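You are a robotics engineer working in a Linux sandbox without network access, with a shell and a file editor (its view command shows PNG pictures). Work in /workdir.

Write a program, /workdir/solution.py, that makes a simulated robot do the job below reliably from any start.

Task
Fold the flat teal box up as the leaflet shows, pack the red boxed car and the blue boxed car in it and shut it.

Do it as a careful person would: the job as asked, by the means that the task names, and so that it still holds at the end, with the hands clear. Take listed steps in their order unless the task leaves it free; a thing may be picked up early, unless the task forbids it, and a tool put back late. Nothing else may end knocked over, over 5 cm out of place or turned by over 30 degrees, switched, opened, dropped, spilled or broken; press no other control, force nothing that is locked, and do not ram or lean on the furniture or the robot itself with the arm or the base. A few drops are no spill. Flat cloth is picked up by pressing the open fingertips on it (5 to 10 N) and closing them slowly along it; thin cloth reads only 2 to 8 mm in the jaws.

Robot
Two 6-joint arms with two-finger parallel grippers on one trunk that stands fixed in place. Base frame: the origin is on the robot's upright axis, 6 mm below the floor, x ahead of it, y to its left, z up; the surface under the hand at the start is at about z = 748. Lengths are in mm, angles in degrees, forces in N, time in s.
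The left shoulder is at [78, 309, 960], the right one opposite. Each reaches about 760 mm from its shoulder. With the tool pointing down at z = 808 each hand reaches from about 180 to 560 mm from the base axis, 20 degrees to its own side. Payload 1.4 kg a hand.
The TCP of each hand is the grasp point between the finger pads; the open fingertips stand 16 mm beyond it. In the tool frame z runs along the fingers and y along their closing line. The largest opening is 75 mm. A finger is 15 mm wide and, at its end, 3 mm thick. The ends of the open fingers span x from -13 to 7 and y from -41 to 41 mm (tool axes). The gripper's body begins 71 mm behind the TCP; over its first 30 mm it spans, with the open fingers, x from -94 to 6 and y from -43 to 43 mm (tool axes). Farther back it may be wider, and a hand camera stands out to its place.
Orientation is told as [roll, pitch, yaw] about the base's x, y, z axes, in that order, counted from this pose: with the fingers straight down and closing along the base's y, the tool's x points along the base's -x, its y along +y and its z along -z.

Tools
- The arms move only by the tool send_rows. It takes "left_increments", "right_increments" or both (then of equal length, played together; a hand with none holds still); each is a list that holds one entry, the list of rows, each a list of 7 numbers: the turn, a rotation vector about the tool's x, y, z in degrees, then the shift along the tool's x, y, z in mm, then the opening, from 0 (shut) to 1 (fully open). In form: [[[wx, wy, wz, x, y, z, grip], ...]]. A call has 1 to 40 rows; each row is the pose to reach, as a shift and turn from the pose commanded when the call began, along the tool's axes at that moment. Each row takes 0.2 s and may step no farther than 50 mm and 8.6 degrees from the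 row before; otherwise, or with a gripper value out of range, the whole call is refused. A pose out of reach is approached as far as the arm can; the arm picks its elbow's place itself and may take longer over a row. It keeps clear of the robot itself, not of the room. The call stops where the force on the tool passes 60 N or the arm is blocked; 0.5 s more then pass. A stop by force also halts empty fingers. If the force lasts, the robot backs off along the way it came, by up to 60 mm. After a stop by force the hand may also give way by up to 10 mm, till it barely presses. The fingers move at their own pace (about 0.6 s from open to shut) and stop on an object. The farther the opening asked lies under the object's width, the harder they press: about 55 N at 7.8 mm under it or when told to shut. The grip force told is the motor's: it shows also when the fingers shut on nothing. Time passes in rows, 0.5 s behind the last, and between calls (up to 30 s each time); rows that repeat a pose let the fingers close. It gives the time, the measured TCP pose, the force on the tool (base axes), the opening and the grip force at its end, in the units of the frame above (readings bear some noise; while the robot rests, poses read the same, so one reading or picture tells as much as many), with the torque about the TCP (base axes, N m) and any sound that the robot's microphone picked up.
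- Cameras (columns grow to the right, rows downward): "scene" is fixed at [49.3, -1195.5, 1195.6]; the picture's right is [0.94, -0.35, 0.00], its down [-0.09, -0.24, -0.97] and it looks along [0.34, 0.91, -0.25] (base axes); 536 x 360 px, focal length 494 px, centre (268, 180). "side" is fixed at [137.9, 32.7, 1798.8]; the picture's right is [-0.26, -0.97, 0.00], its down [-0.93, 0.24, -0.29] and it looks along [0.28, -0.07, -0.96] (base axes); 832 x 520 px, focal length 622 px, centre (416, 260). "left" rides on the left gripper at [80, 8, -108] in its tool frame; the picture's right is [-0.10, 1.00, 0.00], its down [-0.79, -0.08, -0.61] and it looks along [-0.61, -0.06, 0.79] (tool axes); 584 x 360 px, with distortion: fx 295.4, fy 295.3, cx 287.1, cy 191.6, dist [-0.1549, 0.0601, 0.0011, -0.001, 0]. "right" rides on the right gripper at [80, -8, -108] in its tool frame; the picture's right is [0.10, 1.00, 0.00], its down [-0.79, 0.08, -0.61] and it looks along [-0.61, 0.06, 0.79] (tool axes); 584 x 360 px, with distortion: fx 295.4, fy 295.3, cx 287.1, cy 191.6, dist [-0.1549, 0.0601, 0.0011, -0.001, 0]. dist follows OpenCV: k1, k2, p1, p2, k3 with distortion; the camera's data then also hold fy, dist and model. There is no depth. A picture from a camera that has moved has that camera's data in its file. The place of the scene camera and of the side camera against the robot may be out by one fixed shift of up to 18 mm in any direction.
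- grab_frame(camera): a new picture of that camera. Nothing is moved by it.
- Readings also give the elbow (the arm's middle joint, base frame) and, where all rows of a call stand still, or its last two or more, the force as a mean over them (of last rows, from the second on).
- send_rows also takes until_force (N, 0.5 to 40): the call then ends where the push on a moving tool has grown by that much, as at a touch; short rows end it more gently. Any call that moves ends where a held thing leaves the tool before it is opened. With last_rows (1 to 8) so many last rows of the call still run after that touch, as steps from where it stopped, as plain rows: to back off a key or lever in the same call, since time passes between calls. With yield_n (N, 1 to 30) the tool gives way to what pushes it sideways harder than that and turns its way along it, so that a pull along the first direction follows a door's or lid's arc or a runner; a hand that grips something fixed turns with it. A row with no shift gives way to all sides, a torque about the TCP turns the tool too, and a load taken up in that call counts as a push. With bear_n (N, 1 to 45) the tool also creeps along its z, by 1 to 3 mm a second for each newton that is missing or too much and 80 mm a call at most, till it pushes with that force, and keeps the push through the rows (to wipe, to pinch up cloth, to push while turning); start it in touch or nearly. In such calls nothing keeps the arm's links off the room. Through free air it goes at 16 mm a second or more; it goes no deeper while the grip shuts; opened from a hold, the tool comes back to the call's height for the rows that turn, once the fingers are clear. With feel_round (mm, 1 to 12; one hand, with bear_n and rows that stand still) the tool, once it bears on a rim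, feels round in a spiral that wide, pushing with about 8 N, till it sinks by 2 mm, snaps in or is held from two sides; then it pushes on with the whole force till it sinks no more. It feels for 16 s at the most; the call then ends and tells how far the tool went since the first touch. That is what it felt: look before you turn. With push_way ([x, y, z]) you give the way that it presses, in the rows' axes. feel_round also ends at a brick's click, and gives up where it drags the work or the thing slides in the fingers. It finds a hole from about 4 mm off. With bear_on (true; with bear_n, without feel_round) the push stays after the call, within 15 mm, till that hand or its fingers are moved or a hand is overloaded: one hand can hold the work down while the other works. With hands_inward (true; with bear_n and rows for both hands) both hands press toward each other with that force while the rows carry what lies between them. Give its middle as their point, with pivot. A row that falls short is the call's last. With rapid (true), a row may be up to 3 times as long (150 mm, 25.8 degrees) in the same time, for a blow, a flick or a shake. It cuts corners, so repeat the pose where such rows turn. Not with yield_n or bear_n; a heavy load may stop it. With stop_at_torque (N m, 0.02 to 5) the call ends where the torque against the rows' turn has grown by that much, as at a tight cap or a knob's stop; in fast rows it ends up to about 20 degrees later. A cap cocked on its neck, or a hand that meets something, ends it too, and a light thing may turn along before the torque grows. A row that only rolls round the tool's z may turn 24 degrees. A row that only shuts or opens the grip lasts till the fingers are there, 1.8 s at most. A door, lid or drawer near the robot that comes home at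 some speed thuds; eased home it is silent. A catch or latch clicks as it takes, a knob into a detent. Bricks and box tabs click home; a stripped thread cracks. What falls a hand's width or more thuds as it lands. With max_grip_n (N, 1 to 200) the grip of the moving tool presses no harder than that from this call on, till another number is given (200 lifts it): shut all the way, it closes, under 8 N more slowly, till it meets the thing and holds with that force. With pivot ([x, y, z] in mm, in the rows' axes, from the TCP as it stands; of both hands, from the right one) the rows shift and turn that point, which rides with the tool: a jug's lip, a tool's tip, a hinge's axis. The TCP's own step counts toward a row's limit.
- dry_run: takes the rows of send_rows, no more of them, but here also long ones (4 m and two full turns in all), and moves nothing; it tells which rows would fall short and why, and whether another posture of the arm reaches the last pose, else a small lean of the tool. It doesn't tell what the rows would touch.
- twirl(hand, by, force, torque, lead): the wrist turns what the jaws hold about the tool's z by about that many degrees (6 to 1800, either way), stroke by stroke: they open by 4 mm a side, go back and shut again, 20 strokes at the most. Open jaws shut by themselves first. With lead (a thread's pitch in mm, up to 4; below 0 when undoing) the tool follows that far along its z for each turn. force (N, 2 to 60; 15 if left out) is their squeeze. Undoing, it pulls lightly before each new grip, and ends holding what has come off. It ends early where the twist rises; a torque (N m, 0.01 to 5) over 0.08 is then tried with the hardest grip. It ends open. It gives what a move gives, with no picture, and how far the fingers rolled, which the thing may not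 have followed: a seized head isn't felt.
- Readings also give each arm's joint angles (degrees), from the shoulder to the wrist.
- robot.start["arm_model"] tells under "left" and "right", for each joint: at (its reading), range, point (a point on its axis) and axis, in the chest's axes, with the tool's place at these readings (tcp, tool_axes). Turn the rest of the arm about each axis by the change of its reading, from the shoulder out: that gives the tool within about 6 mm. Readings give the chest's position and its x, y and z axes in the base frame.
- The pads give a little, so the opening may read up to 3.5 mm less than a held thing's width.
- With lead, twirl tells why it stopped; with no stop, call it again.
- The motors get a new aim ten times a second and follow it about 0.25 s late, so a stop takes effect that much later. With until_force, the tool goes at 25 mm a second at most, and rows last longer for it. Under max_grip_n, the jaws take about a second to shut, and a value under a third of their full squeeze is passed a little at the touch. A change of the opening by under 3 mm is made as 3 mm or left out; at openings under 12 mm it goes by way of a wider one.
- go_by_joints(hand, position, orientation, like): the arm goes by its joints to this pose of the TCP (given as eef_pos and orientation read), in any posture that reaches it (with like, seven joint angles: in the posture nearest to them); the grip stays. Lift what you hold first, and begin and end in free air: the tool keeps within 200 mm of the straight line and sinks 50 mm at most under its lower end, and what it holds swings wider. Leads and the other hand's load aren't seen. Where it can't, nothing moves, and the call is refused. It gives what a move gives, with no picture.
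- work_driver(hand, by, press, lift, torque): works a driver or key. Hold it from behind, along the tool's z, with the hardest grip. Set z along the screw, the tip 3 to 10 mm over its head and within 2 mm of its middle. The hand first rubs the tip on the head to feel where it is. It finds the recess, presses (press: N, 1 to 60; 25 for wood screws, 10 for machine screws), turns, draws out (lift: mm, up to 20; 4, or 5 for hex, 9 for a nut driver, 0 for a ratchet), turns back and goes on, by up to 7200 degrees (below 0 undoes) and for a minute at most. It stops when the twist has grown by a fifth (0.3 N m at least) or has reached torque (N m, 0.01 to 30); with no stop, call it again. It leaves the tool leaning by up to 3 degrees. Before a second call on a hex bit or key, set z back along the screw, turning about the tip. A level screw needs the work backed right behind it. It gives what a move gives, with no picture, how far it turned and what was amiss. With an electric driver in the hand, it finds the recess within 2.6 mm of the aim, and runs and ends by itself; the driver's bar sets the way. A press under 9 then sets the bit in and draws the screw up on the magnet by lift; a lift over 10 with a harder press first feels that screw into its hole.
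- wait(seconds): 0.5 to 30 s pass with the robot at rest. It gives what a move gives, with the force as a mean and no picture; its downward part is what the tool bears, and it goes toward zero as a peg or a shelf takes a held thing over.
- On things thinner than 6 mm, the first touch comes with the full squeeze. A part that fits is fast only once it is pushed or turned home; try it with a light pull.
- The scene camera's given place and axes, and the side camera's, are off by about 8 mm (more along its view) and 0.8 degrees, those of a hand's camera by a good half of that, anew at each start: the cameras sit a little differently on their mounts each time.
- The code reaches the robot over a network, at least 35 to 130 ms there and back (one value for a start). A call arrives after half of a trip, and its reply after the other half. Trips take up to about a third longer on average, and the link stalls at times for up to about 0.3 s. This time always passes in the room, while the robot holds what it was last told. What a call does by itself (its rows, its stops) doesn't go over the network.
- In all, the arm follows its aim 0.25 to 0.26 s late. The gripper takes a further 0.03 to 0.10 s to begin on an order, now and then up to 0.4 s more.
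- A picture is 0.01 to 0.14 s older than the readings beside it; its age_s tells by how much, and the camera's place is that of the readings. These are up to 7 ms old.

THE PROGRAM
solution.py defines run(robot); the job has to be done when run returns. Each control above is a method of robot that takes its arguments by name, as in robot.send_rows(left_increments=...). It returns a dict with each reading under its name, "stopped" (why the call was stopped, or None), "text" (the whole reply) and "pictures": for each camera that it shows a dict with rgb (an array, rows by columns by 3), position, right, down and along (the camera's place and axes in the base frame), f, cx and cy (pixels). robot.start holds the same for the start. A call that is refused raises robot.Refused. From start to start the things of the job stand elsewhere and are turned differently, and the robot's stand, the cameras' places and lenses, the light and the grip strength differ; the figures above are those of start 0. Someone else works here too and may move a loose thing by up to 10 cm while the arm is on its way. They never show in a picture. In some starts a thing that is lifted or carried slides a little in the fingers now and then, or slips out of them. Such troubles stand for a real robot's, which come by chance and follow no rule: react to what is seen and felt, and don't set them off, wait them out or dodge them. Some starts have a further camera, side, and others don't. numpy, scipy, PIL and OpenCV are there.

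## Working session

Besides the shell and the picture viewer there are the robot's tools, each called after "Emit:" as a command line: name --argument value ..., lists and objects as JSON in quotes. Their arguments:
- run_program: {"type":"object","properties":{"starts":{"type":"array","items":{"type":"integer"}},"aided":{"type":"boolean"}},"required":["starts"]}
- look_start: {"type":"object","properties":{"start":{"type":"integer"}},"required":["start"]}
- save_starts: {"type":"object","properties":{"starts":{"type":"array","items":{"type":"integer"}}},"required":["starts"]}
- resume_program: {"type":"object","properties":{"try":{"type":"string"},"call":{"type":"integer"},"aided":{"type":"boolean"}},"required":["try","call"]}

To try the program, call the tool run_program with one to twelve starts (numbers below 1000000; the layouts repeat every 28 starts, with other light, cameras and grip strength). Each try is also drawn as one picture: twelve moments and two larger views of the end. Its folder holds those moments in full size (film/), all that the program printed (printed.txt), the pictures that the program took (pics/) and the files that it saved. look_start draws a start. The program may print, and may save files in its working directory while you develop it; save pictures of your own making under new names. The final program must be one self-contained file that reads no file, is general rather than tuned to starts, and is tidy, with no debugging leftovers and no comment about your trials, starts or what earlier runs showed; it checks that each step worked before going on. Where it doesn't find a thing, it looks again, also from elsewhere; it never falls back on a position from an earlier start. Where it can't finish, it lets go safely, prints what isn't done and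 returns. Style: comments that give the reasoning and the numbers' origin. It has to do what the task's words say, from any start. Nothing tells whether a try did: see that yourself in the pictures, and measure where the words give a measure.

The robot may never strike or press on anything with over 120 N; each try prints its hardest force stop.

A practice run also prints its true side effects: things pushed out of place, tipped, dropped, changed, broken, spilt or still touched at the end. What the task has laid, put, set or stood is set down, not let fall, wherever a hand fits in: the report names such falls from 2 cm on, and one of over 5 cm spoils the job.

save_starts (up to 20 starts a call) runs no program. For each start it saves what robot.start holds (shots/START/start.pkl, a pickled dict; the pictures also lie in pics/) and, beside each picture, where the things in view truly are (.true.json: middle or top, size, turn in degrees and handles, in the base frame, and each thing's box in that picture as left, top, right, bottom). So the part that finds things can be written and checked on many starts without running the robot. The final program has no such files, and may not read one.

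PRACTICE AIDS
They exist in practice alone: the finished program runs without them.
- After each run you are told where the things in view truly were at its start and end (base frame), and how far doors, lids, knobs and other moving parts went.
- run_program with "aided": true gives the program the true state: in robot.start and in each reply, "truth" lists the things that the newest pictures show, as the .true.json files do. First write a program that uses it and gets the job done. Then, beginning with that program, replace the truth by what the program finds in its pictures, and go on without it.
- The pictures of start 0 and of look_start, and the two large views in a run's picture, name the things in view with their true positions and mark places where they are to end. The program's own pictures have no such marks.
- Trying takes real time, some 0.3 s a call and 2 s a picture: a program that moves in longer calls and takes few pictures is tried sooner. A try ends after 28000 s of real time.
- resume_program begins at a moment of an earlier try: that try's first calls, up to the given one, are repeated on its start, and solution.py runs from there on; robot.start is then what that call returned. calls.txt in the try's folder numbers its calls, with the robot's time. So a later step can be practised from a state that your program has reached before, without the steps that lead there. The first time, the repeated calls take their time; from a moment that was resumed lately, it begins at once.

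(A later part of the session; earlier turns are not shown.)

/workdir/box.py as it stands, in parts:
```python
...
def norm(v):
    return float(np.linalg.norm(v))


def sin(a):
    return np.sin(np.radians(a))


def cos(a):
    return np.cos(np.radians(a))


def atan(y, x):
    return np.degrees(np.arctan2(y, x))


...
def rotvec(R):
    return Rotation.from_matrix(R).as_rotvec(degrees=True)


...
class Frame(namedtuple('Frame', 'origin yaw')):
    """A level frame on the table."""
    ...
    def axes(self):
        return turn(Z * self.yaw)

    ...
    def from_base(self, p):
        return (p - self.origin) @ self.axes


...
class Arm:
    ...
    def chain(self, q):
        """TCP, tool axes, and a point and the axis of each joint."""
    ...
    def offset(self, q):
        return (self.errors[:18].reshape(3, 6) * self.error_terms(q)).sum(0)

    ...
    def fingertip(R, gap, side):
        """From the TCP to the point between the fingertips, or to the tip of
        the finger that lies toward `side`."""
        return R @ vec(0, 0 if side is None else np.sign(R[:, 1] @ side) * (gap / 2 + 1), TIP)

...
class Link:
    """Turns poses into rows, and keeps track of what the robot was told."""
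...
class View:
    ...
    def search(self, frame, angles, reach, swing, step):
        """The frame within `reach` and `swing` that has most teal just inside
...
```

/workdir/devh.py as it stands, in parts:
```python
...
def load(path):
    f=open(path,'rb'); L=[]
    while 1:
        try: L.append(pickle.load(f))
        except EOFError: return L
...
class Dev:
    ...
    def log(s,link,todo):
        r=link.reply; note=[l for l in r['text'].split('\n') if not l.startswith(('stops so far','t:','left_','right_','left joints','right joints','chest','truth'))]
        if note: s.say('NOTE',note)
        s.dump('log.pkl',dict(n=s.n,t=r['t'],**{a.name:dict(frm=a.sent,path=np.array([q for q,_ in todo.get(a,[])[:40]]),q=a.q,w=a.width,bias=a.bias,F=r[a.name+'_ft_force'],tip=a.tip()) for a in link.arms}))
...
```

```bash
cd /workdir && tail -n 50 runs/061_start0/dev.txt | cut -c1-230; echo; tail -n 32 runs/061_start14/dev.txt | cut -c1-230
```

```text
112 229s look l 0.98/266 [ 0.5  2.1 -1.4  0.2] LS?86/87~0.6 LFE?-36/-34~3.0 LBE?-32/-34~1.4
113 231s SAVED 3
115 234s look r 0.99/297 [-1.1  3.7 -0.7 -0.2] LFE?-35/-34~1.6
118 238s look l 0.96/97 [-1.1  1.6 -1.2 -0.3]
123 250s ear [-40.9 -60.   33.3] [-42.5 -66.   31.8] 0.0 g37 <350 -1 747 2 0> RFE146
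126 258s free <350 -1 748 2 0> RFE76 RS67
128 260s look r 0.95/319 [-0.4  3.  -0.3 -0.2] RFE?76/76~0.7
131 265s look r 0.99/174 [-0.6 -0.7 -1.1 -0.7]
134 267s look r 0.99/155 [-0.4 -1.2 -1.1 -0.5]
137 273s pinched [ 35.1 -81.6  15.5] 2.0 g55  
138 277s carried [ 37.1 -81.2  15.5] 2.0 g55 <411 26 748 -47 1> 
141 282s look l 0.89/158 [-2.3  2.1 -0.8 -0.2]
144 291s ear [-44.1  33.9  26.7] [-40.7  42.2  29.7] 0.0 g40 <411 26 747 -47 0> LFE148 LS90 RS81
145 294s free <410 26 747 -47 0> LFE76 LS87
147 295s look l 0.96/159 [-1.1  0.8 -0.5 -0.4] LFE?76/76~0.8
150 299s look l 0.94/209 [-2.6  2.8 -0.7 -0. ]
152 303s tipped [ 42.7 -78.1  32.3] 2.0 g55 <413 25 774 -48 15> BW3 LID12 RS79
153 305s under [-140.7   24.3   17.1] 0.0 g43  
154 308s down [ 36.8 -77.   16.6] 2.0 g55 <413 27 760 -49 8> FW13 IW6 LID2 RS87 RW2 WT7
156 313s upright [-95.1  23.5  73.1] 0.0 g42 <414 26 749 -49 1> BW1 FW63 LFE84 LID0 LS82 RFE89 RS92
158 317s over [-28.2  25.1  54.6] 0.0 g42 <414 26 748 -49 1> FW90 IW14 LFE99 LS84 WT66
160 321s opened [-26.1  25.8  46.2] 56.5 g1 <414 26 748 -49 0> FW82 IW18 LFE89 LS87 WT82
161 323s 82 25 [-29.6  25.4  42.1] 40.8 g5 <414 26 747 -48 0> IW22
162 324s 82 42 [-32.8  24.3  36.8] 36.5 g3  IW28 LS89 WT86
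163 325s 82 61 [-39.3  24.3  29.4] 29.8 g5  FW85 IW51 WT83
164 326s forward [-42.6  24.1  27. ] 27.0 g9  IW62 WT81
165 330s pinched [-55.3  24.   31.5] 8.5 g46  FW91 IW123 WT53
170 337s on [-74.  -55.   45.5] 0.0 g39 <416 25 751 -47 3> BW-1 WT57
171 338s 14 [-72.7 -56.6  43.4] 0.0 g39  
172 340s 22 [-72.6 -60.5  39.9] 0.0 g39  
173 341s 30 [-72.4 -63.6  34. ] 0.0 g39 <417 25 751 -47 3> 
174 343s 38 [-71.9 -65.1  31.9] 0.0 g39 <417 25 750 -47 2> IW121
175 344s NOTE ['heard: click, click']
175 344s let go [-69.  -65.   30.4] 0.0 g40 <417 25 748 -47 0> IW99 RS89 WT80
176 348s locked [-51.5 -66.4  84.5] 0.0 g39  
178 352s SAVED 4
180 353s look l 0.93/63 [-6.9  1.4 -1.1 -0.2] WT90/80~3.0 IW90/99~3.0
183 358s pinched [-64.7  26.3  22.8] 8.8 g49 <415 27 748 -47 0> IW101
184 362s carried [-61.5  23.8  23.4] 8.8 g49 <334 55 749 -65 1> 
187 367s look r 0.98/198 [-0.8  0.9 -1.5  0. ] WT90/80~3.0 IW90/101~3.0
190 375s ear [ 29.7 -63.   21.7] [ 29.4 -68.5  22.6] 0.0 g36  RBE172
191 378s free  RBE90
193 380s look r 0.96/120 [-0.1  0.6 -1.2 -0. ] WT90/80~3.0 IW90/101~3.0 RBE?89/90~0.9
196 384s look r 0.97/61 [-2.7  3.3 -1.8  0.5] WT90/80~3.0 IW90/101~3.0
199 393s ear [29.3 65.  21.7] [32.5 66.5 25.6] 0.0 g38 <334 56 748 -65 1> LBE172
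200 396s free  LBE91
202 397s look r 0.97/182 [ 0.5  0.9  0.1 -0.1] WT90/80~3.0 IW90/101~3.0 LBE?90/91~0.6
205 405s look r 0.88/120 [-0.   0.4 -1.   0.1] WT90/80~3.0 IW90/101~3.0
208 411s NOTE ["right hand out of reach, approached as far as the arm can: row 17 (row 17: the arm would meet the robot's body; short by 11.0 mm and 2.0 degrees)"]
209 412s TROUBLE right hand out of reach, approached as far as the arm can: row 17 (row 17: the arm would meet the robot's body; short by 11.0 mm and 2.0 degrees)  

160 325s down [ 35.  -73.6  18. ] 2.1 g50 <415 24 753 -50 8> BW3 FW11 IW5 LID2 RS86 WT6
162 331s upright [-95.7  23.1  71.5] 0.0 g36 <416 24 742 -50 1> BW1 FW60 LFE83 LID0 LS82 RFE89 RS92
164 335s over [-26.2  25.1  53.6] 0.0 g36 <416 24 742 -50 0> FW90 IW15 LFE99 LS84 WT65
166 339s opened [-25.9  26.4  44.9] 56.1 g0 <416 24 741 -50 0> FW78 IW19 LFE88 LS88 WT84
167 340s 82 25 [-30.8  25.9  40.5] 41.4 g4  FW76 IW21 LFE90 LS90 WT90
168 341s 82 42 [-32.8  24.5  35.3] 37.2 g5  FW79 IW41 LFE92 WT79
169 343s 82 61 [-37.8  24.6  27.2] 29.2 g1  FW86 IW56 LFE89 WT81
170 344s forward [-39.7  24.1  23.4] 28.6 g1  IW65
171 348s pinched [-54.6  24.2  27.3] 8.8 g41 <416 25 741 -48 0> FW91 IW122 WT55
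176 356s on [-73.9 -57.4  47. ] 0.0 g34 <418 25 745 -48 3> BW-1 IW120 WT60
177 357s 14 [-73.3 -58.6  45.3] 0.0 g34  
178 359s 22 [-73.2 -60.1  43.1] 0.0 g34  
179 361s 30 [-73.2 -65.6  36.3] 0.0 g34 <418 25 745 -47 3> 
180 362s 38 [-72.  -66.9  34.5] 0.0 g34 <418 25 744 -47 2> 
181 363s let go [-69.7 -66.8  32.9] 0.0 g34 <418 25 741 -47 0> IW100 RS89 WT79
182 368s NOTE ['heard: click, click']
182 368s locked [-52.6 -66.4  83.9] 0.0 g34  
184 371s SAVED 4
186 373s look l 0.92/59 [-8.1 -1.5 -0.  -1.1] WT90/79~3.0 IW90/100~3.0
189 378s pinched [-65.   25.9  22.1] 8.8 g50 <415 29 742 -47 0> 
190 381s carried [-59.6  24.1  23. ] 8.6 g50 <337 50 743 -64 2> 
193 386s look r 0.99/198 [-1.1 -2.  -0.7 -0.6] WT90/79~3.0 IW90/101~3.0
196 395s ear [ 29.7 -63.2  21.9] [ 29.4 -68.3  21.8] 0.0 g32 <336 51 743 -65 2> RBE172
197 398s free  RBE91
199 399s look r 0.95/116 [ 0.2 -1.5 -0.5  0.2] WT90/79~3.0 IW90/101~3.0 RBE?90/91~0.9
202 403s look r 0.77/70 [-1.2 -1.5 -1.8  0.3] WT90/79~3.0 IW90/101~3.0
205 412s ear [29.3 65.  21.7] [31.4 68.8 26.5] 0.0 g39 <335 52 743 -65 2> LBE172
206 416s free  LBE91
208 417s look r 0.96/179 [ 0.3 -1.3 -0.1  0. ] WT90/79~3.0 IW90/101~3.0 LBE?90/91~0.6
211 424s look r 0.86/123 [-0.2 -1.4 -0.1  0.1] WT90/79~3.0 IW90/101~3.0
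214 431s NOTE ["right hand out of reach, approached as far as the arm can: row 18 (row 18: the arm would meet the robot's body; short by 5.0 mm and 1.0 degrees)"]
215 432s TROUBLE right hand out of reach, approached as far as the arm can: row 18 (row 18: the arm would meet the robot's body; short by 5.0 mm and 1.0 degrees) <335 52 743 -65 1> BW-5 IW102 LID4
```

```bash
cd /workdir && cat t13.py | head -40; cat dry2.py
```

```text
import pickle,lay,geo,itertools
from box import *
class R: pass
for s in range(28):
    R.start=pickle.load(open(f'shots/{s}/start.pkl','rb')); j=Job(R); j.frame,cars,O=lay.things(s); out=[]
    for name,arm,cam in itertools.product(('right wall','left wall'),j.arms,(180,0)):
        P=PANELS[name]; arm.frame=j.frame
        for lean,along in ((0,0),(0,-40),(0,40),(10,-40),(-10,40),(20,-40),(-20,40)):
            Rr=tool(cam,lean,180); pt=P.out*(P.hinge-25)+U*along+Z*3
            ps=[arm.at(pt+P.out*25+Z*68,Rr,75),arm.at(pt,turn(P.axis*-4)@Rr,75,-P.out),arm.at(pt,turn(P.axis*-3)@Rr,69,-P.out,-Z*44),arm.at(pt,turn(P.axis*38)@Rr,55,-P.out,-Z*28)]
            try: qs=[arm.joints_for(p) for p in ps]
            except Trouble: continue
            el=min(q[2] for qq in qs for q in qq); m=min(arm.margin(q) for qq in qs for q in qq); sh=min(geo.slab(np.concatenate(geo.arm(arm.name,q,60))) for qq in qs for q in qq)
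            if el>40 and m>5: out.append(f'{name[0].upper()}{arm.name[0]}{cam}:{lean},{along} e{el:.0f}'+(f' SH{sh:.0f}' if sh<15 else '')); break
    print(s,j.frame.origin[:2].round(),round(j.frame.yaw),' | '.join(out))
"""offline run of the job on perfect arms: reach, shelf, table, hand-hand, hand-box and hand-room clearance"""
import sys,os,pickle,traceback; sys.path.insert(0,'/workdir'); os.makedirs('/tmp/dry',exist_ok=True); os.chdir('/tmp/dry')
import geo,lay,box
from box import *
from devh import *
from scipy.spatial import cKDTree
DEV.dry=True; DEV.car=lambda *a:0; rep={}; MIN={}; rows=[0,0,0]
def boxgap(job,P):
    sh=Shape(job.angles); Q=job.frame.from_base(P); best=(99,'')
    for (n,p),R,t in zip(PANELS.items(),sh.R,sh.t):
        if 'slot' in n or 'tab' in n or (p.corners@R.T+t)[:,2].max()<8: continue
        best=min(best,((((Q-t)@R)@p.normals.T-p.limits).max(1).min(),n))
    return best
def thinggap(P):
    best=(99,'')
    for t in OTHERS:
        if 'size' not in t or 'centre' not in t: continue
        d=abs(Frame(vec(*t['centre']),t['yaw']).from_base(P))-vec(*t['size'])/2; best=min(best,((np.linalg.norm(np.maximum(d,0),axis=1)+np.minimum(d.max(1),0)).min(),t['name']))
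    return best
def play(l,commands,rest=0,grip=None,loaded=False):
    st=[f for f in traceback.extract_stack() if f.filename.endswith('box.py')]; ln=' '.join(f'{f.name}:{f.lineno}' for f in st if f.name not in('go','move','travel','jaws')); trav=any(f.name=='travel' for f in st)
    N=len(next(iter(commands.values()))); rows[0]+=N+rest; rows[1]+=1
    for k in range(N):
        for a,c in commands.items(): a.sent=c[k][0]; a.q=TRUE.get(c[k][0].tobytes(),c[k][0]); a.width=max(c[k][1],HELD.get(a,0))
        if k%2 and k<N-1: continue
        C={a:geo.arm(a.name,a.q,a.width) for a in l.arms}; S={a:np.concatenate(geo.arm(a.name,a.sent,a.width)) for a in l.arms}; M={a:np.concatenate(C[a]) for a in C}
        hh=min(cKDTree(M[l.arms[0]]).query(M[l.arms[1]])[0].min(),cKDTree(S[l.arms[0]]).query(S[l.arms[1]])[0].min()+5); z=JOB.frame.origin[2]
        for a in commands:
            d=min(geo.slab(X[a]+[0,0,dz]) for X in(M,S) for dz in((731-z,751-z) if ALL else (0,))); tb=C[a][1][:,2].min()-z; m=a.margin(a.sent)
            rm=(geo.room(M[a],z),'') if ALL and not any(w in ln for w in('lay_out','pack')) else thinggap(M[a]); bx=boxgap(JOB,M[a] if trav else C[a][1]) if 'carry:' not in ln else (99,'')
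            V_={'joint':m-4,'shelf':d-10,'hands':hh-25,'table':tb-10,'room '+rm[1]:rm[0]-8,'box '+bx[1]:bx[0]-8}; bad=min(V_.values())
            for n,v in V_.items():
                if v<MIN.get(n,(99,))[0] and 'park' not in ln: MIN[n]=(round(v),ln.split()[-1]+a.name[0])
            if bad<rep.get((ln,a.name),(0,))[0]: rep[ln,a.name]=(bad,f'{ln} {a.name[0]} {k}/{N} tip{JOB.frame.from_base(a.pose()[0]+16*a.pose()[1][:,2]).round()} '+(f'q{a.sent.round()} ' if m<4 else '')+' '.join(f'{n}{v:.0f}' for n,v in V_.items() if v<0))
TRUE={}; HELD={}; jf=Arm.joints_for
def joints_for(s,pose,q=None): q,c=jf(s,pose,q); TRUE[c.tobytes()]=q; return q,c
Arm.joints_for=joints_for; Link.play=play; Arm.trim=lambda s:0; Link.wait=lambda s,t:0; Link.picture=lambda s,a:rows.__setitem__(2,rows[2]+1); box.expect=lambda c,m:0; box.View=lambda *a:0
def look(s,arm,*a,**k): arm.frame=s.frame; s.unsure={}; rows[2]+=1
Bench.look=look; box.find_car=lambda views,colour,*a:JOB.cars[colour]._replace(score=1)
cc=Mover.carry_car
def carry_car(s,arm,*a): HELD[arm]=36; cc(s,arm,*a); HELD.clear()
Mover.carry_car=carry_car
class R: pass
def go(s,stages):
    global JOB,OTHERS
    R.start=pickle.load(open(f'/workdir/shots/{s}/start.pkl','rb')); JOB=j=Job(R); j.frame,cars,OTHERS=lay.things(s); rep.clear(); j.frame=Frame(j.frame.origin-Z*1.5,j.frame.yaw)
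    j.cars={c:Car(j.on_table(*t['centre'][:2]).origin,t['yaw'],86,1) for c,t in zip(('red','blue'),cars)}; j.park(*j.arms)
    try:
        for name,f in stages: f(j)
    except Trouble as e: print(s,'TROUBLE',e,[f'{f.name}:{f.lineno}' for f in traceback.extract_tb(e.__traceback__)][1:4])
    for v in rep.values(): print(s,v[1])
if __name__=='__main__':
    ALL=len(sys.argv)<2
    if ALL: go(6,STAGES[1:]); print('rows,calls,pictures',rows,'time',rows[0]*.2+rows[1]*.6)
    elif sys.argv[1]=='full':
        for s in map(int,sys.argv[2:]): go(s,STAGES[1:])
    else:
        for s in (range(28) if sys.argv[1]=='all' else map(int,sys.argv[1:])): go(s,STAGES[1:2])
```

```bash
cd /workdir && cat > gaps.py <<'E'
import sys,pickle
from box import *
from devh import *
class R: pass
for r in sys.argv[1:]:
    R.start=load(f'runs/{r}/start.pkl')[0]; l=Link(R)
    for e in load(f'runs/{r}/log.pkl'):
        for a in l.arms:
            d=e[a.name]
            if len(d['path']):
                c=d['path'][-1]; p,Rr=a.chain(c)[:2]; p2,R2=a.chain(d['q'])[:2]
                if norm(p-p2)>140: print(r,e['n'],a.name[0],round(norm(p-p2)),round(norm(rotvec(Rr.T@R2))),'dq',c-d['q'],'q',d['q'].round(),'F',d['F'],d['tip'])
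E
python gaps.py 061_start6 061_start15 061_start0; sed -n 1,70p runs/061_start0/dev.txt | grep -E "stance|shut|broken|top|over|open"; echo;  sed -n 1,100p runs/061_start14/dev.txt | grep -E "stance|shut|broken|top|over|open"
```

```text
061_start6 52 r 143 23 dq [-0.3 13.1  6.6  0.2 10.8 -1.4] q [24. 47. 93. 33. 92. 16.] F [-8.0, -2.9, 46.5] [-26.  -92.3  -7. ]
061_start6 87 r 147 8 dq [  0.2  14.5   5.7 -13.6  -3.9   2.4] q [51. 69. 51. 60. 98. 49.] F [-3.1, -6.6, 44.7] [33.9 82.4 -9.5]
061_start6 88 r 216 35 dq [-1.4 16.4  7.7  9.5  7.5 -3.3] q [47. 51. 82. 31. 88. 48.] F [-1.3, -2.3, 0.3] [40.7 84.1 10.8]
061_start15 36 l 178 26 dq [-2.2 13.2  7.7  3.2 11.9 -5.2] q [27. 54. 80. 36. 78. 33.] F [7.4, -9.7, 39.9] [ -5.7 -78.3  -8.1]
061_start15 44 l 179 27 dq [-2.  13.1  7.7  3.4 12.8 -5.2] q [26. 54. 80. 36. 77. 33.] F [7.3, -13.9, 37.2] [ -5.4 -78.6  -8.2]
061_start15 97 r 141 5 dq [  0.1  13.6   5.6 -14.2   2.4   0.7] q [51. 70. 49. 63. 91. 50.] F [-5.4, -6.3, 43.6] [ -5.1  83.8 -15. ]
061_start15 98 r 192 31 dq [-1.4 14.   7.8  6.1 12.9 -4.5] q [47. 54. 80. 35. 81. 46.] F [5.5, 11.0, 41.5] [-6.9 77.5 -5.6]
061_start15 99 r 152 27 dq [-0.9  8.1  4.9 12.1 13.5 -4.9] q [ 40.  44. 105.   4.  63.  45.] F [1.7, 4.7, 24.8] [-4.6 71.4  8.6]
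061_start0 80 r 145 8 dq [  0.2  13.4   6.5 -12.3   2.8   0.2] q [52. 69. 49. 61. 90. 50.] F [-1.2, -2.4, 41.3] [ -5.3  83.  -15.3]
061_start0 81 r 200 32 dq [-1.5 13.8  8.7  7.1 12.5 -5.3] q [48. 53. 80. 35. 81. 47.] F [2.3, 9.9, 41.7] [-8.9 75.1 -6.7]
061_start0 82 r 152 27 dq [-0.4  7.9  5.4 11.4 13.9 -5.1] q [ 40.  44. 105.   4.  62.  45.] F [0.2, 3.5, 25.0] [-7.5 66.8  7.4]
061_start0 173 r 143 29 dq [-0.7  7.8  5.3  5.7 22.  -1.3] q [ 38.  39. 107.  24.  62.  86.] F [1.3, 3.9, 29.7] [-72.4 -63.6  34. ]
061_start0 174 r 179 37 dq [-1.   9.9  6.5  7.7 28.  -1.6] q [ 38.  39. 107.  24.  63.  86.] F [-0.6, 4.5, 36.2] [-71.9 -65.1  31.9]
061_start0 208 r 168 35 dq [ -0.1  11.    6.7  14.9 -12.2   2.3] q [ 38.  28. 126.  21.  88. -79.] F [7.9, 4.2, 23.8] [185.1 -86.2  -7.4]
29 53s stance right ('right wall', 0) [-1.  0.  0.] [ 0.  0. -1.]
35 65s shut [ -7.2 -52.6 -11. ] 69.0 g21 <366 -65 747 28 0> 
36 68s broken [ -6.1 -45.3 -10.2] 67.0 g21  RS25
37 72s top 61 61 [  0.  -46.3  -2.7] 57.5 g9  RS64
38 76s open [ -0.5 -50.9  48.3] 75.0 g0 <364 -60 748 28 0> RS29
38 76s stance right ('right wall', 0) [-1.  0.  0.] [ 0.  0. -1.]
43 85s shut [ -2.  -49.4  -3.7] 66.8 g16 <365 -62 747 28 0> 
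44 87s broken [ -1.2 -43.7  -2.9] 58.0 g9  RS62
45 90s top 106 42 [ -0.6 -44.1  -3.2] 28.8 g0  RS118
46 91s over 24 [ -0.2 -43.1  -3.4] 21.8 g0  RS132
47 96s open [ -0.2 -45.1  48.4] 58.2 g0 <364 -62 748 28 0> RS69
47 96s stance right ('right wall', 0) [-1.  0.  0.] [ 0.  0. -1.]
74 139s stance right ('left wall', 0) [-1.  0.  0.] [ 0.  0. -1.]
80 152s shut [ -5.3  47.3 -13.2] 69.5 g22 <349 3 747 1 0> 
81 155s broken [ -9.2  41.2 -13.5] 67.2 g20  LS26
82 159s top 61 61 [-8.3 42.3 -9.9] 58.0 g9  LS64
83 163s open [-0.  50.2 53.4] 75.0 g0 <350 -2 748 2 0> LS29
83 163s stance left ('left wall', 40) [-1.   0.  -0.2] [ 0.2  0.  -1. ]
89 177s shut [33.3 51.1 -5.5] 70.0 g12 <350 -1 747 2 0> 
90 180s broken [36.2 42.9 -1.4] 61.0 g10  LS62
91 182s top 106 42 [38.1 41.1 -2.3] 29.5 g0  LS120
92 183s over 25 [38.1 40.6 -2.6] 21.8 g8  LBE-7 LFE-7 LS138
93 188s open [39.3 43.  47.4] 58.8 g0  LBE0 LFE0 LS72
93 188s stance right ('left wall', 0) [-1.  0.  0.] [ 0.  0. -1.]

47 94s stance left ('right wall', -40) [-1.  0.  0.] [ 0.  0. -1.]
53 107s shut [-44.9 -57.7 -10.5] 69.3 g18 <423 9 741 -67 0> 
54 110s broken [-47.2 -49.8 -11.5] 67.6 g17  RS23
55 113s top 61 61 [-42.1 -50.8  -5.7] 51.4 g0 <425 10 741 -68 0> RS32
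56 118s open [-40.9 -50.7  50.7] 69.1 g0  RS27
56 118s stance left ('right wall', -40) [-1.  0.  0.] [ 0.  0. -1.]
61 127s shut [-42.2 -52.2  -4.5] 67.4 g8 <424 9 741 -68 0> 
62 130s broken [-41.4 -47.8  -3.7] 52.5 g4  RS69
63 132s top 102 45 [-41.7 -47.   -6.7] 34.0 g0  RS110
64 134s over 24 [-41.8 -46.6  -7.1] 19.7 g0  RS135
65 138s open [-41.3 -47.7  49.6] 58.4 g0  RS70
65 138s stance left ('right wall', -40) [-1.  0.  0.] [ 0.  0. -1.]
82 167s stance left ('left wall', 0) [-1.  0.  0.] [ 0.  0. -1.]
88 179s shut [ -5.8  58.1 -10.4] 67.2 g19 <347 3 741 0 0> 
89 182s broken [-4.3 52.  -8.9] 65.3 g19  LS25
90 186s top 61 61 [ 0.1 53.7 -3. ] 48.1 g0 <347 0 741 0 0> LS28
91 190s open [ 0.1 51.5 49.3] 65.7 g0 <346 0 741 0 0> LS26
91 190s stance left ('left wall', 0) [-1.  0.  0.] [ 0.  0. -1.]
96 199s shut [-3.5 53.1 -4.6] 65.1 g14 <347 2 741 0 0> 
97 202s broken [-1.5 47.5 -2.2] 57.3 g9  LS57
98 204s top 103 44 [-0.8 46.7 -3.4] 31.1 g0  LS111
99 205s over 24 [-1.4 46.  -3.6] 19.5 g0  LS130
100 210s open [-1.7 44.9 50.1] 58.4 g0 <346 2 741 0 0> LS67
100 210s stance left ('left wall', 0) [-1.  0.  0.] [ 0.  0. -1.]
164 335s over [-26.2  25.1  53.6] 0.0 g36 <416 24 742 -50 0> FW90 IW15 LFE99 LS84 WT65
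166 339s opened [-25.9  26.4  44.9] 56.1 g0 <416 24 741 -50 0> FW78 IW19 LFE88 LS88 WT84
```

```bash
cd /workdir && cat > flex.py <<'E'
import sys,pickle,glob,re
from box import *
from devh import *
np.set_printoptions(precision=2)
for r in sys.argv[1:]:
    job=pickle.load(open(f'runs/{r}/state_1.pkl','rb'))[0]
    for a in job.arms: print(r,a.name,a.errors[12:18])
    looks=[l for l in load(f'runs/{r}/looks.pkl') if l['tag']=='look']
    N={int(l.split()[0]):l for l in open(f'runs/{r}/dev.txt') if ' shut ' in l or ' broken ' in l}
    for e in load(f'runs/{r}/log.pkl'):
        if e['n'] not in N: continue
        for a in job.arms:
            d=e[a.name]
            if len(d['path']):
                L=[l for l in looks if l['n']<e['n']][-1]; fr=Frame(L['fit'][2],atan(L['fit'][1][1,0],L['fit'][1][0,0]))
                c=d['path'][-1]; out=[]
                for k in (0,.12):
                    q=d['q']+a.offset(d['q'])-k*(c-d['q']-d['bias']); p,R=a.chain(q)[:2]; Rb=fr.axes.T@R
                    s=V*np.sign(d['tip'][1]); t=[fr.from_base(p)+a.fingertip(Rb,d['w'],x) for x in (-s,s)]
                    out+= [t[0].round(1)] if k==0 else [t[0].round(1),t[1].round(1)]
                print(e['n'],a.name[0],N[e['n']].split()[2],*out,d['w'],N[e['n']].split()[-1])
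E
python flex.py 061_start6 061_start15 061_start0 061_start14
```

```text
061_start6 left [-0.    0.03  0.01  0.1   0.12  0.  ]
061_start6 right [0.   0.02 0.   0.12 0.03 0.  ]
52 r shut [-26.  -56.3  -6.5] [-15.9 -48.5   8.6] [ -15.6 -120.2    5.5] 69.7 g17
53 r broken [-27.  -49.2  -5.8] [-21.1 -50.8   7.9] [ -20.3 -118.4   24.1] 67.5 RS25
60 r shut [-25.2 -53.   -4.2] [-19.2 -48.5   4.8] [ -19.  -116.1    2.3] 65.7 0>
61 r broken [-23.  -45.9   0.3] [-19.5 -47.1   9. ] [ -19.1 -105.3   24. ] 58.1 RS60
87 r shut [33.9 48.5 -7.8] [37.5 49.8  9.3] [ 37.4 117.8   6. ] 66.1 g17
061_start15 left [-0.    0.02  0.01  0.1   0.11 -0.  ]
061_start15 right [0.   0.02 0.   0.12 0.02 0.  ]
35 l shut [ -4.8 -52.4 -14.7] [ -2.1 -55.1   0.2] [  -2.5 -123.2   -2.7] 66.1 0>
36 l broken [ -5.3 -46.2 -14.4] [  2.  -60.    0.8] [   1.3 -123.5   16.5] 63.4 RS22
43 l shut [ -5.3 -51.8 -14.9] [ -2.6 -54.5  -0. ] [  -3.  -123.1   -2.9] 66.6 0>
44 l broken [ -5.2 -47.7 -14.5] [  2.2 -61.5   0.8] [   1.9 -122.5   16.7] 61.0 RS30
51 l shut [ -1.3 -51.8  -5.3] [  0.6 -53.1   3.4] [   0.4 -114.9    0.9] 59.8 RS37
52 l broken [ -2.2 -46.2  -6.1] [  2.4 -53.5   2.5] [   1.8 -104.5   14.8] 50.5 RS67
88 l shut [ -8.6  60.4 -10.9] [-3.4 48.7  0.6] [ -3.2 116.8  -2.7] 66.2 0>
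89 l broken [-5.4 56.6 -9.7] [-5.7 56.   0.8] [ -5.1 112.4  16.1] 56.4 g0
97 r shut [ -5.1  49.5 -13.1] [-4.2 51.8  2.9] [ -4.  120.5  -0.1] 66.7 0>
98 r broken [ -7.1  46.1 -12.5] [-1.2 62.1  4.3] [ -0.9 123.8  22. ] 62.2 LS25
106 l shut [-7.  63.4 -9.6] [-2.3 53.6  0.2] [ -1.9 117.7  -2.5] 62.2 0>
107 l broken [-3.5 61.8 -8.2] [-3.6 62.1  1. ] [ -2.8 116.8  17. ] 55.0 LS35
115 r shut [-1.  50.2 -4.2] [-0.2 51.6  5.3] [ -0.1 119.    2.8] 65.4 0>
116 r broken [-2.2 45.4 -4.9] [ 1.8 54.5  4.8] [  1.8 106.3  18.3] 51.5 LS67
061_start0 left [-0.    0.03  0.01  0.08  0.01  0.  ]
061_start0 right [ 0.    0.01  0.    0.08 -0.   -0.  ]
35 r shut [ -7.2 -52.5 -10.8] [ -0.9 -48.5   0.2] [  -0.6 -119.4   -3.5] 69.0 0>
36 r broken [ -6.1 -45.2 -10.1] [ -0.7 -48.4   0.4] [   0.6 -115.5   16.1] 67.0 RS25
43 r shut [ -2.  -49.3  -3.6] [  2.  -46.9   3.4] [   2.5 -115.6    0.2] 66.8 0>
44 r broken [ -1.1 -43.6  -2.8] [  2.1 -45.6   3.9] [   2.8 -103.6   19. ] 58.0 RS62
80 r shut [ -5.3  47.4 -13.3] [-3.8 50.9  2.7] [ -3.6 122.3  -0.6] 69.5 0>
81 r broken [ -9.2  41.4 -13.7] [-2.8 58.2  3. ] [ -2.3 125.   20.9] 67.2 LS26
89 l shut [33.3 50.9 -5.3] [40.1 43.   3.5] [ 40.9 114.9   0.5] 70.0 0>
90 l broken [36.2 42.8 -1.3] [39.5 41.9  6.5] [ 40.4 102.9  22.2] 61.0 LS62
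061_start14 left [0.   0.05 0.01 0.19 0.08 0.  ]
061_start14 right [-0.    0.02  0.01  0.06  0.06  0.  ]
53 l shut [-44.8 -57.7 -10.6] [-38.  -51.    2.4] [ -38.3 -122.3   -0.7] 69.3 0>
54 l broken [-47.1 -49.9 -11.6] [-44.7 -51.9   0.6] [ -43.8 -119.9   15.4] 67.6 RS23
61 l shut [-42.3 -52.3  -4.5] [-38.1 -48.1   3.6] [ -38.2 -117.5    0.6] 67.4 0>
62 l broken [-41.4 -47.8  -3.7] [-39.8 -48.9   4. ] [ -39.9 -101.9   16.9] 52.5 RS69
88 l shut [ -5.8  58.1 -10.4] [-0.5 46.5  1.4] [ -0.  115.6  -2. ] 67.2 0>
89 l broken [-4.3 51.9 -8.8] [-4.5 51.6  2.1] [ -3.1 116.8  18.7] 65.3 LS25
96 l shut [-3.4 53.1 -4.6] [-0.2 46.1  2.8] [  0.  113.2  -0.5] 65.1 0>
97 l broken [-1.5 47.5 -2.2] [-1.6 47.4  4.8] [ -0.9 104.7  20.2] 57.3 LS57
```

```bash
cd /workdir && cat > flex.py <<'E'
import sys,pickle,glob,re
from box import *
from devh import *
np.set_printoptions(precision=2)
D=[]
for ir,r in enumerate(sys.argv[1:]):
    job=pickle.load(open(f'runs/{r}/state_1.pkl','rb'))[0]
    looks=[l for l in load(f'runs/{r}/looks.pkl') if l['tag']=='look']
    N={}; ang={'LS':0,'RS':0}
    for l in open(f'runs/{r}/dev.txt'):
        if ' look ' in l: continue
        for k,v in re.findall(r' (LS|RS)(\d+)',l): ang[k]=int(v)
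        if ' shut ' in l or ' broken ' in l or ' top ' in l: N[int(l.split()[0])]=l,dict(ang),int(re.search(r' g(\d+)',l)[1])
    for e in load(f'runs/{r}/log.pkl'):
        if e['n'] not in N: continue
        for a in job.arms:
            d=e[a.name]
            if len(d['path']):
                L=[l for l in looks if l['n']<e['n']][-1]; fr=Frame(L['fit'][2],atan(L['fit'][1][1,0],L['fit'][1][0,0]))
                s=np.sign(d['tip'][1]); D.append((ir,a,d,fr,s,N[e['n']][1]['LS' if s>0 else 'RS'],N[e['n']][2],e['n'],N[e['n']][0].split()[2]))
def res(x,show=False):
    out=[]
    for ir,a,d,fr,s,th,g,n,tag in D:
        k=x[:6]*(1+x[6+ir]); c=d['path'][-1]
        q=d['q']+a.offset(d['q'])-k*(c-d['q']-d['bias']); p,R=a.chain(q)[:2]; Rb=fr.axes.T@R
        t=[fr.from_base(p)+a.fingertip(Rb,d['w'],V*y) for y in (-s,s)]
        e=(s*t[1][1]-1-(76.5+43.5*cos(th)+1.5*sin(th)))*(g>8)*(th<40)
        out+=[t[0][2]-2.7,e/1.5]
        if show: print(ir,n,a.name[0],tag,t[0].round(1),t[1].round(1),round(e,1),th,g,'margin %.1f'%(1.5+43.5*sin(th)-1.5*cos(th)-t[1][2]+t[0][2]-2.7))
    return np.r_[out,(x[:6]-.08)/.1,x[6:]/.3]
x=least_squares(res,np.r_[[.1]*6,[0]*len(sys.argv[1:])]).x; print(x); res(x,1)
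E
python flex.py 061_start6 061_start15 061_start0 061_start14
```

```text
[ 0.17  0.14 -0.04  0.01  0.08 -0.14 -0.36  0.26  0.17  0.19]
0 52 r shut [-23.3 -53.5   1.7] [ -22.9 -125.1    0.1] 4.1 0 17 margin -1.1
0 53 r broken [-22.9 -49.8   1.8] [ -23.  -117.5   17.6] -0.0 25 18 margin 0.1
0 54 r top [-19.2 -46.2   5.6] [-19.5 -92.8  41.6] -0.0 65 11 margin 1.6
0 60 r shut [-23.5 -51.4   0.8] [ -23.3 -119.1   -1. ] 3.1 30 15 margin 21.0
0 61 r broken [-20.3 -46.2   5.4] [ -20.4 -104.5   20.1] 0.0 60 10 margin 21.0
0 62 r top [-20.  -44.5   5.5] [-20.2 -72.8  24.3] 0.0 113 0 margin 20.6
0 87 r shut [36.9 51.1  1.9] [ 37.3 119.2  -1. ] -1.8 0 17 margin 0.1
1 35 l shut [ -0.2 -56.8   0.8] [  -0.6 -124.9   -1.2] 3.9 0 15 margin -0.6
1 36 l broken [ -3.8 -55.3   1.2] [  -6.3 -118.9   16.1] 0.5 22 15 margin -1.2
1 37 l top [ -3.7 -54.7   3.8] [ -5.2 -96.7  35. ] -0.0 5 0 margin -30.0
1 43 l shut [ -0.7 -56.2   0.5] [  -1.1 -124.8   -1.6] 3.8 5 15 margin 3.2
1 44 l broken [ -3.6 -56.7   1.2] [  -5.6 -117.8   16.4] 1.9 30 13 margin 4.1
1 45 l top [ -3.6 -63.5   3.2] [  -5.6 -101.7   33.5] -0.0 26 0 margin -13.8
1 51 l shut [  1.8 -54.2   4.1] [   1.7 -115.9    2. ] 0.0 37 5 margin 25.9
1 52 l broken [ -0.9 -51.4   3. ] [  -2.4 -102.5   15. ] 0.0 67 0 margin 26.3
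1 53 l top [ -3.2 -52.3   3.3] [ -4.2 -79.5  23.4] 0.0 109 0 margin 20.3
1 88 l shut [-8.  52.7  0.8] [ -7.1 120.9  -1.8] -0.1 0 14 margin -0.1
1 89 l broken [-1.5 52.9  0.7] [ -2.2 109.5  15.1] -0.0 0 0 margin -17.1
1 90 l top [ 3.5 50.4  4.1] [ 2.2 90.4 33.8] -0.0 0 0 margin -32.3
1 97 r shut [-1.5 55.1  3.6] [ -1.2 123.8   1.7] 2.8 0 17 margin -0.8
1 98 r broken [-6.8 54.6  4.4] [ -8.  116.6  20.9] -1.0 25 13 margin -0.7
1 99 r top [-5.9 55.9  4.3] [-6.7 95.9 35.1] -0.0 9 0 margin -26.6
1 106 l shut [-6.1 57.1  0.4] [ -5.3 121.3  -1.8] 0.6 9 11 margin 6.3
1 107 l broken [ 0.5 59.2  0.7] [ -0.  114.1  16. ] 0.0 35 6 margin 7.3
1 108 l top [ 3.8 68.   3. ] [  3.4 102.3  32.6] -0.0 26 0 margin -13.1
1 115 r shut [ 1.  53.1  5.4] [  1.3 120.5   3.5] 0.0 26 7 margin 18.4
1 116 r broken [-2.  50.1  4.6] [ -2.7 102.   17.5] 0.0 67 0 margin 25.3
1 117 r top [-4.8 50.5  3.6] [-5.2 78.9 24.8] 0.0 108 0 margin 19.5
2 35 r shut [ -2.4 -49.5  -0.2] [  -1.7 -120.4   -3.6] -0.6 0 21 margin 0.7
2 36 r broken [ -0.6 -47.8  -0. ] [  -1.1 -115.    15.6] -2.6 25 21 margin 0.3
2 37 r top [  4.7 -48.7   5.3] [  3.7 -95.8  41.6] -0.0 64 9 margin 1.0
2 43 r shut [  1.  -47.5   3.3] [   1.6 -116.2    0.3] -0.1 29 16 margin 21.6
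2 44 r broken [  2.1 -45.1   3.5] [   1.9 -103.2   18.5] 0.0 62 9 margin 21.5
2 45 r top [  3.6 -45.6   4.5] [  2.6 -71.3  21.4] 0.0 118 0 margin 21.0
2 80 r shut [-2.1 52.6  2.1] [ -1.8 124.1  -0.4] 3.1 0 22 margin -0.3
2 81 r broken [-9.1 49.3  1.7] [-10.3 116.5  18. ] -0.7 26 20 margin 0.2
2 82 r top [-8.7 46.8 -0.5] [-8.7 94.8 35.6] -0.0 64 9 margin 1.2
2 89 l shut [34.8 47.   2.8] [ 36.1 119.    0.8] 2.7 29 12 margin 20.6
2 90 l broken [40.1 41.3  7.1] [ 40.2 102.4  22.3] 0.0 62 10 margin 21.3
2 91 l top [42.  39.5  6.5] [41.4 66.1 23.5] 0.0 120 0 margin 20.3
3 53 l shut [-40.8 -53.    2.2] [ -40.8 -124.2   -0.5] 3.2 0 18 margin 0.0
3 54 l broken [-39.5 -50.2   1.1] [ -41.  -118.3   15.3] 0.1 23 17 margin 0.2
3 55 l top [-36.7 -51.5   2.7] [-38.2 -94.1  34.9] -0.0 32 0 margin -11.6
3 61 l shut [-39.9 -49.4   3.5] [ -39.8 -118.7    0.7] 0.0 27 8 margin 20.0
3 62 l broken [-37.3 -47.9   4. ] [ -38.4 -100.9   16.6] 0.0 69 4 margin 26.3
3 63 l top [-35.9 -46.5   3.2] [-37.4 -76.2  23.5] 0.0 110 0 margin 19.8
3 88 l shut [-5.  50.7  1. ] [ -3.9 119.9  -1.6] -1.1 0 19 margin -0.1
3 89 l broken [ 0.3 48.4  1.8] [ -0.2 113.8  17.5] -3.7 25 19 margin 0.2
3 90 l top [ 3.9 52.2  4. ] [ 2.9 92.1 34.3] -0.0 28 0 margin -12.5
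3 96 l shut [-2.9 48.8  2.4] [ -2.5 115.9  -0.4] -1.4 26 14 margin 19.3
3 97 l broken [ 1.1 45.4  4.5] [  0.8 102.8  19.3] 0.0 57 9 margin 19.6
3 98 l top [ 2.4 44.5  4.1] [ 1.7 71.7 23. ] 0.0 111 0 margin 21.0
```

```bash
cd /workdir && cat geo.py | head -60; grep -n "def straddle" -A32 steps.py | head -70; grep -n -i "wing\|straddle" st4.py | head; grep -E "RW|LW|FL" runs/048_start6/printed.txt | cut -c1-200 | head -70
```

```text
from core import *
from scipy.spatial import cKDTree
ST=pickle.load(open('/workdir/shots/6/start.pkl','rb')); KK={h:Kin(ST,h) for h in('left','right')}
def tool(z,x):
    z=np.array(z,float); z/=np.linalg.norm(z); x=np.array(x,float); x-=z*(x@z); x/=np.linalg.norm(x); return np.array([x,np.cross(z,x),z]).T
def grid(*r,s=6): return np.stack(np.meshgrid(*[np.linspace(a,b,max(2,int((b-a)/s)+1)) for a,b in r]),-1).reshape(-1,3)
def cloud(h,w):
    sg=1 if h=='left' else -1; F=[]
    for z in np.arange(16,-62,-4.):
        x0=np.interp(-z,[-16,0,20,35,52],[-5,-20,-40,-55,-94]); t=np.interp(-z,[-16,0,20,40,55],[2.2,5,11,19,27])
        for x in np.linspace(x0,6,max(2,int((6-x0)/6))):
            for s in(-1,1): F+=[(x,s*(w/2+.5),z),(x,s*min(w/2+.5+t,max(45,w/2+8)),z)]
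    body=grid((-94,6),(-45,45),(-85,-62),s=10)
    cyl=[(-44.5+29*np.cos(a),29*np.sin(a),z) for a in np.linspace(0,6.28,16) for z in range(-200,-84,10)]
    cam=np.r_[grid((73,103),(8*sg-12,8*sg+12),(-135,-105),s=10),np.linspace((-15,0,-150),(80,8*sg,-130),12)]
    return np.array(F),np.r_[body,cyl,cam]
SPH=np.array([v for v in grid((-1,1),(-1,1),(-1,1),s=1) if v.any()]); SPH/=np.linalg.norm(SPH,axis=1)[:,None]
def arm(h,q,w):
    p,R,P,A=KK[h].fk(q,True); f,b=cloud(h,w)
    return f@R.T+p,np.concatenate([b@R.T+p]+[c+SPH*r for c,r in[(P[4],36),(P[4]+A[4]*32*np.sign(A[4]@(P[4]-P[3])),33),(P[3],40)]+[(P[3]+(P[2]-P[3])*t,32) for t in(.2,.4,.6,.8,1)]])
def slab(P):
    d=np.c_[P[:,0]-168,np.abs(P[:,1])-440,np.abs(P[:,2]-876)-17]; return (np.linalg.norm(np.maximum(d,0),axis=1)+np.minimum(d.max(1),0)).min()
def ik(h,p,R,q0=None):
    best=None
    for q in ([q0] if q0 is not None else [])+[np.array([np.degrees(np.arctan2(p[1]-KK[h].pt[0][1],p[0]-60)),30,90,40,90,r]) for r in(-70,70)]:
        q,e,m=KK[h].ik(p,R,q); q[5]=(q[5]+180)%360-180; m=np.minimum(q-KK[h].rng[:,0],KK[h].rng[:,1]-q).min()
        if e>1: m=-99
        if best is None or m>best[1]: best=(q,m)
        if m>0: break
    return best
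def chk(h,c,yaw,tip,R,w=0,zt=738,q0=None):
    B=rv([0,0,yaw]); Rw=B@R; p=np.array([*c,zt])+B@np.array(tip,float)-Rw@TIP
    q,m=ik(h,p,Rw,q0)
    return q,m,slab(np.concatenate(arm(h,q,w)))
def room(P,z):
    """clearance to the zones where other things stand in some layout"""
    def d(*a): a=np.array(a); return (np.linalg.norm(np.maximum(a,0),axis=0)+np.minimum(a.max(0),0)).min()
    x,y,h=P[:,0],P[:,1],P[:,2]-z
    return min(d(315-x,328-y,h-173),d(445+.6*h-x,300-abs(y),h-265),d(265-y,h-28),d(y+225,h-28),d(608+.55*h-x,h-265))
28:def straddle(b,h,c,n,L,cam,phi0,d,amax,N=12,Fd=18,log=True):
29-    # c: point of the crease (table level), n: outward unit vector
30-    H=b.H[h]; c=np.array(c,float); R0_=tool(-Z,cam); ax=np.cross(n,Z); side=-np.sign(R0_[:,1]@n)
31-    hh=L*sn(phi0)+1.5*(1-cs(phi0)); a0=-np.degrees(np.arctan(3.3/(d+L+6)))
32-    def geo(al):
33-        dl=np.degrees(np.arcsin(min(1,(hh+d*sn(al-a0))/L))); return d*cs(al)+L*cs(dl)+1.5*sn(dl),al-a0+dl
34-    def P(al,w,z=3,F=0,g=None): return b.at(h,c-n*d+Z*z,rotv(ax,al)@R0_,(0,side*(w/2+1),16),w/75 if g is None else g,(0,0,-F))
35-    w0=geo(a0)[0]; wo=min(75,w0+9); up=max(14,hh+10); top=min(100,max(70,b.rel(h)[2]))
36-    b.move(**{h:[P(a0,wo,top),P(a0,wo,70)]},hold=2,kw=dict(max_grip_n=N)); b.learn(h,.7); relook(b,h)
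37-    b.move(**{h:[P(a0,wo,up)]},step=15); b.move(**{h:[P(a0,wo,3),P(a0,wo,3,Fd)]},step=6)
38-    if log: T(b,'down',h,(0,side*H.w/2,16))
39-    b.move(**{h:[P(a0,w,3,Fd) for w in np.linspace(wo,w0,4)[1:]]+[P(a0,w0,3,Fd,0)]},hold=3)
40-    if log: T(b,'shut',h,(0,side*H.w/2,16))
41-    b.move(**{h:[P(a,geo(a)[0],3,Fd,0) for a in np.linspace(a0,amax,int((amax-a0)/3)+1)[1:]]},hold=1)
42-    w1,ph=geo(amax)
43-    if log: T(b,f'top want {w1:.1f} {ph:.0f}',h,(0,side*H.w/2,16))
44-    b.move(**{h:[P(amax,min(75,w1+8),3,Fd),P(amax-8,min(75,w1+14),3,Fd/2),P(amax-12,75,3,0),P(amax-12,75,15),P(5,75,70)]},step=15)
45-    if log: T(b,'left')
46-def pinchwall(b,h,c,n,L,cam,phi0,over,N=25,Fd=10,log=True):
47-    H=b.H[h]; c=np.array(c,float); R0_=tool(-Z,cam); ax=np.cross(n,Z); side=-np.sign(R0_[:,1]@n)
48-    def P(al,w,d,z=3,F=0,g=None): return b.at(h,c-n*d+Z*z,rotv(ax,al)@R0_,(0,side*(w/2+.5),16),w/75 if g is None else g,(0,0,-F))
49-    d=max(7,7-L*cs(phi0)); w0=d+max(0,L*cs(phi0))+2; wo=w0+7
50-    b.move(**{h:[P(0,wo,d,max(70,b.rel(h)[2])),P(0,wo,d,70)]},hold=2,kw=dict(max_grip_n=N)); b.learn(h,.7); relook(b,h)
51-    b.move(**{h:[P(0,wo,d,15)]},step=12); b.move(**{h:[P(0,wo,d,3),P(0,wo,d,3,Fd)]},step=6)
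52-    if log: T(b,'down',h,(0,side*H.w/2,16))
53-    b.move(**{h:[P(0,w,min(d,w-1.5),3,Fd) for w in np.linspace(wo,3,int(wo/4))[1:]]+[P(0,3,1.5,3,Fd,0)]},hold=4)
54-    if log: T(b,'shut',h,(0,side*H.w/2,16))
55-    b.move(**{h:P(over,3,1.5,3,Fd,0)},rstep=3,hold=1)
56-    if log: T(b,'over %s'%unrv((b.box[h][1].T@H.pose()[1])@R0_.T),h,(0,side*H.w/2,16))
57-    b.move(**{h:[P(over-16,3,1.5,3,Fd,0)]},rstep=4)
58-    b.move(**{h:[P(over-16,20,10,3,0)]},hold=2); b.move(**{h:[P(0,20,10,70,0)]},step=15)
59-    if log: T(b,'left')
top [188.  -45.1   4.3] 52.9 [296.0, 77.0, 737.0, -67.0, 0] RW60
open [190.1 -37.5  21.9] 71.5 [296.0, 77.0, 737.0, -67.0, 0] RW27
top [189.1 -41.4   3.8] 33.1 [296.0, 77.0, 737.0, -67.0, 0] RW110
over [188.9 -41.    3.6] 8.6 [296.0, 77.0, 737.0, -67.0, 0] RW166
open [189.7 -35.4  22.1] 58.3 [296.0, 77.0, 737.0, -67.0, 0] RW88
top [192.8  34.1  -2.9] 47.2 [296.0, 77.0, 737.0, -67.0, 0] LW75
open [190.9  36.3  19.3] 65.3 [296.0, 77.0, 737.0, -67.0, 0] LW36
top [193.6  26.4  -2.7] 32.9 [296.0, 76.0, 737.0, -67.0, 0] LW116
over [194.6  26.3  -3.1] 4.5 [298.0, 77.0, 737.0, -67.0, 0] LW172
open [192.1  13.9  11.9] 58.3 [297.0, 77.0, 737.0, -67.0, 0] LW100
top [211.8  -1.4   3.9] 46.6 [297.0, 76.0, 737.0, -67.0, 0] FL74
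open [204.   -1.3  20.6] 65.2 [297.0, 77.0, 737.0, -67.0, 0] FL35
top [204.1  -1.4   3.9] 30.2 [298.0, 76.0, 737.0, -67.0, 0] FL120
open [196.7  -3.9  22.4] 59.0 [298.0, 76.0, 737.0, -67.0, 0] FL62
{'WT': 89.2, 'FW': 89.3, 'IW': 89.8, 'RFE': 89.5, 'LID': -1.4, 'LS': 91.8, 'RW': 88.5, 'LW': 98.5, 'RS': 89.0, 'FL': 60.8, 'BW': 17.1, 'RBE': 102.5}
{'WT': 89.2, 'FW': 89.3, 'IW': 89.8, 'RFE': 89.5, 'LID': -1.4, 'LS': 91.8, 'RW': 88.5, 'LW': 98.5, 'RS': 89.0, 'FL': 60.8, 'BW': 17.1, 'LBE': 87.5}
```

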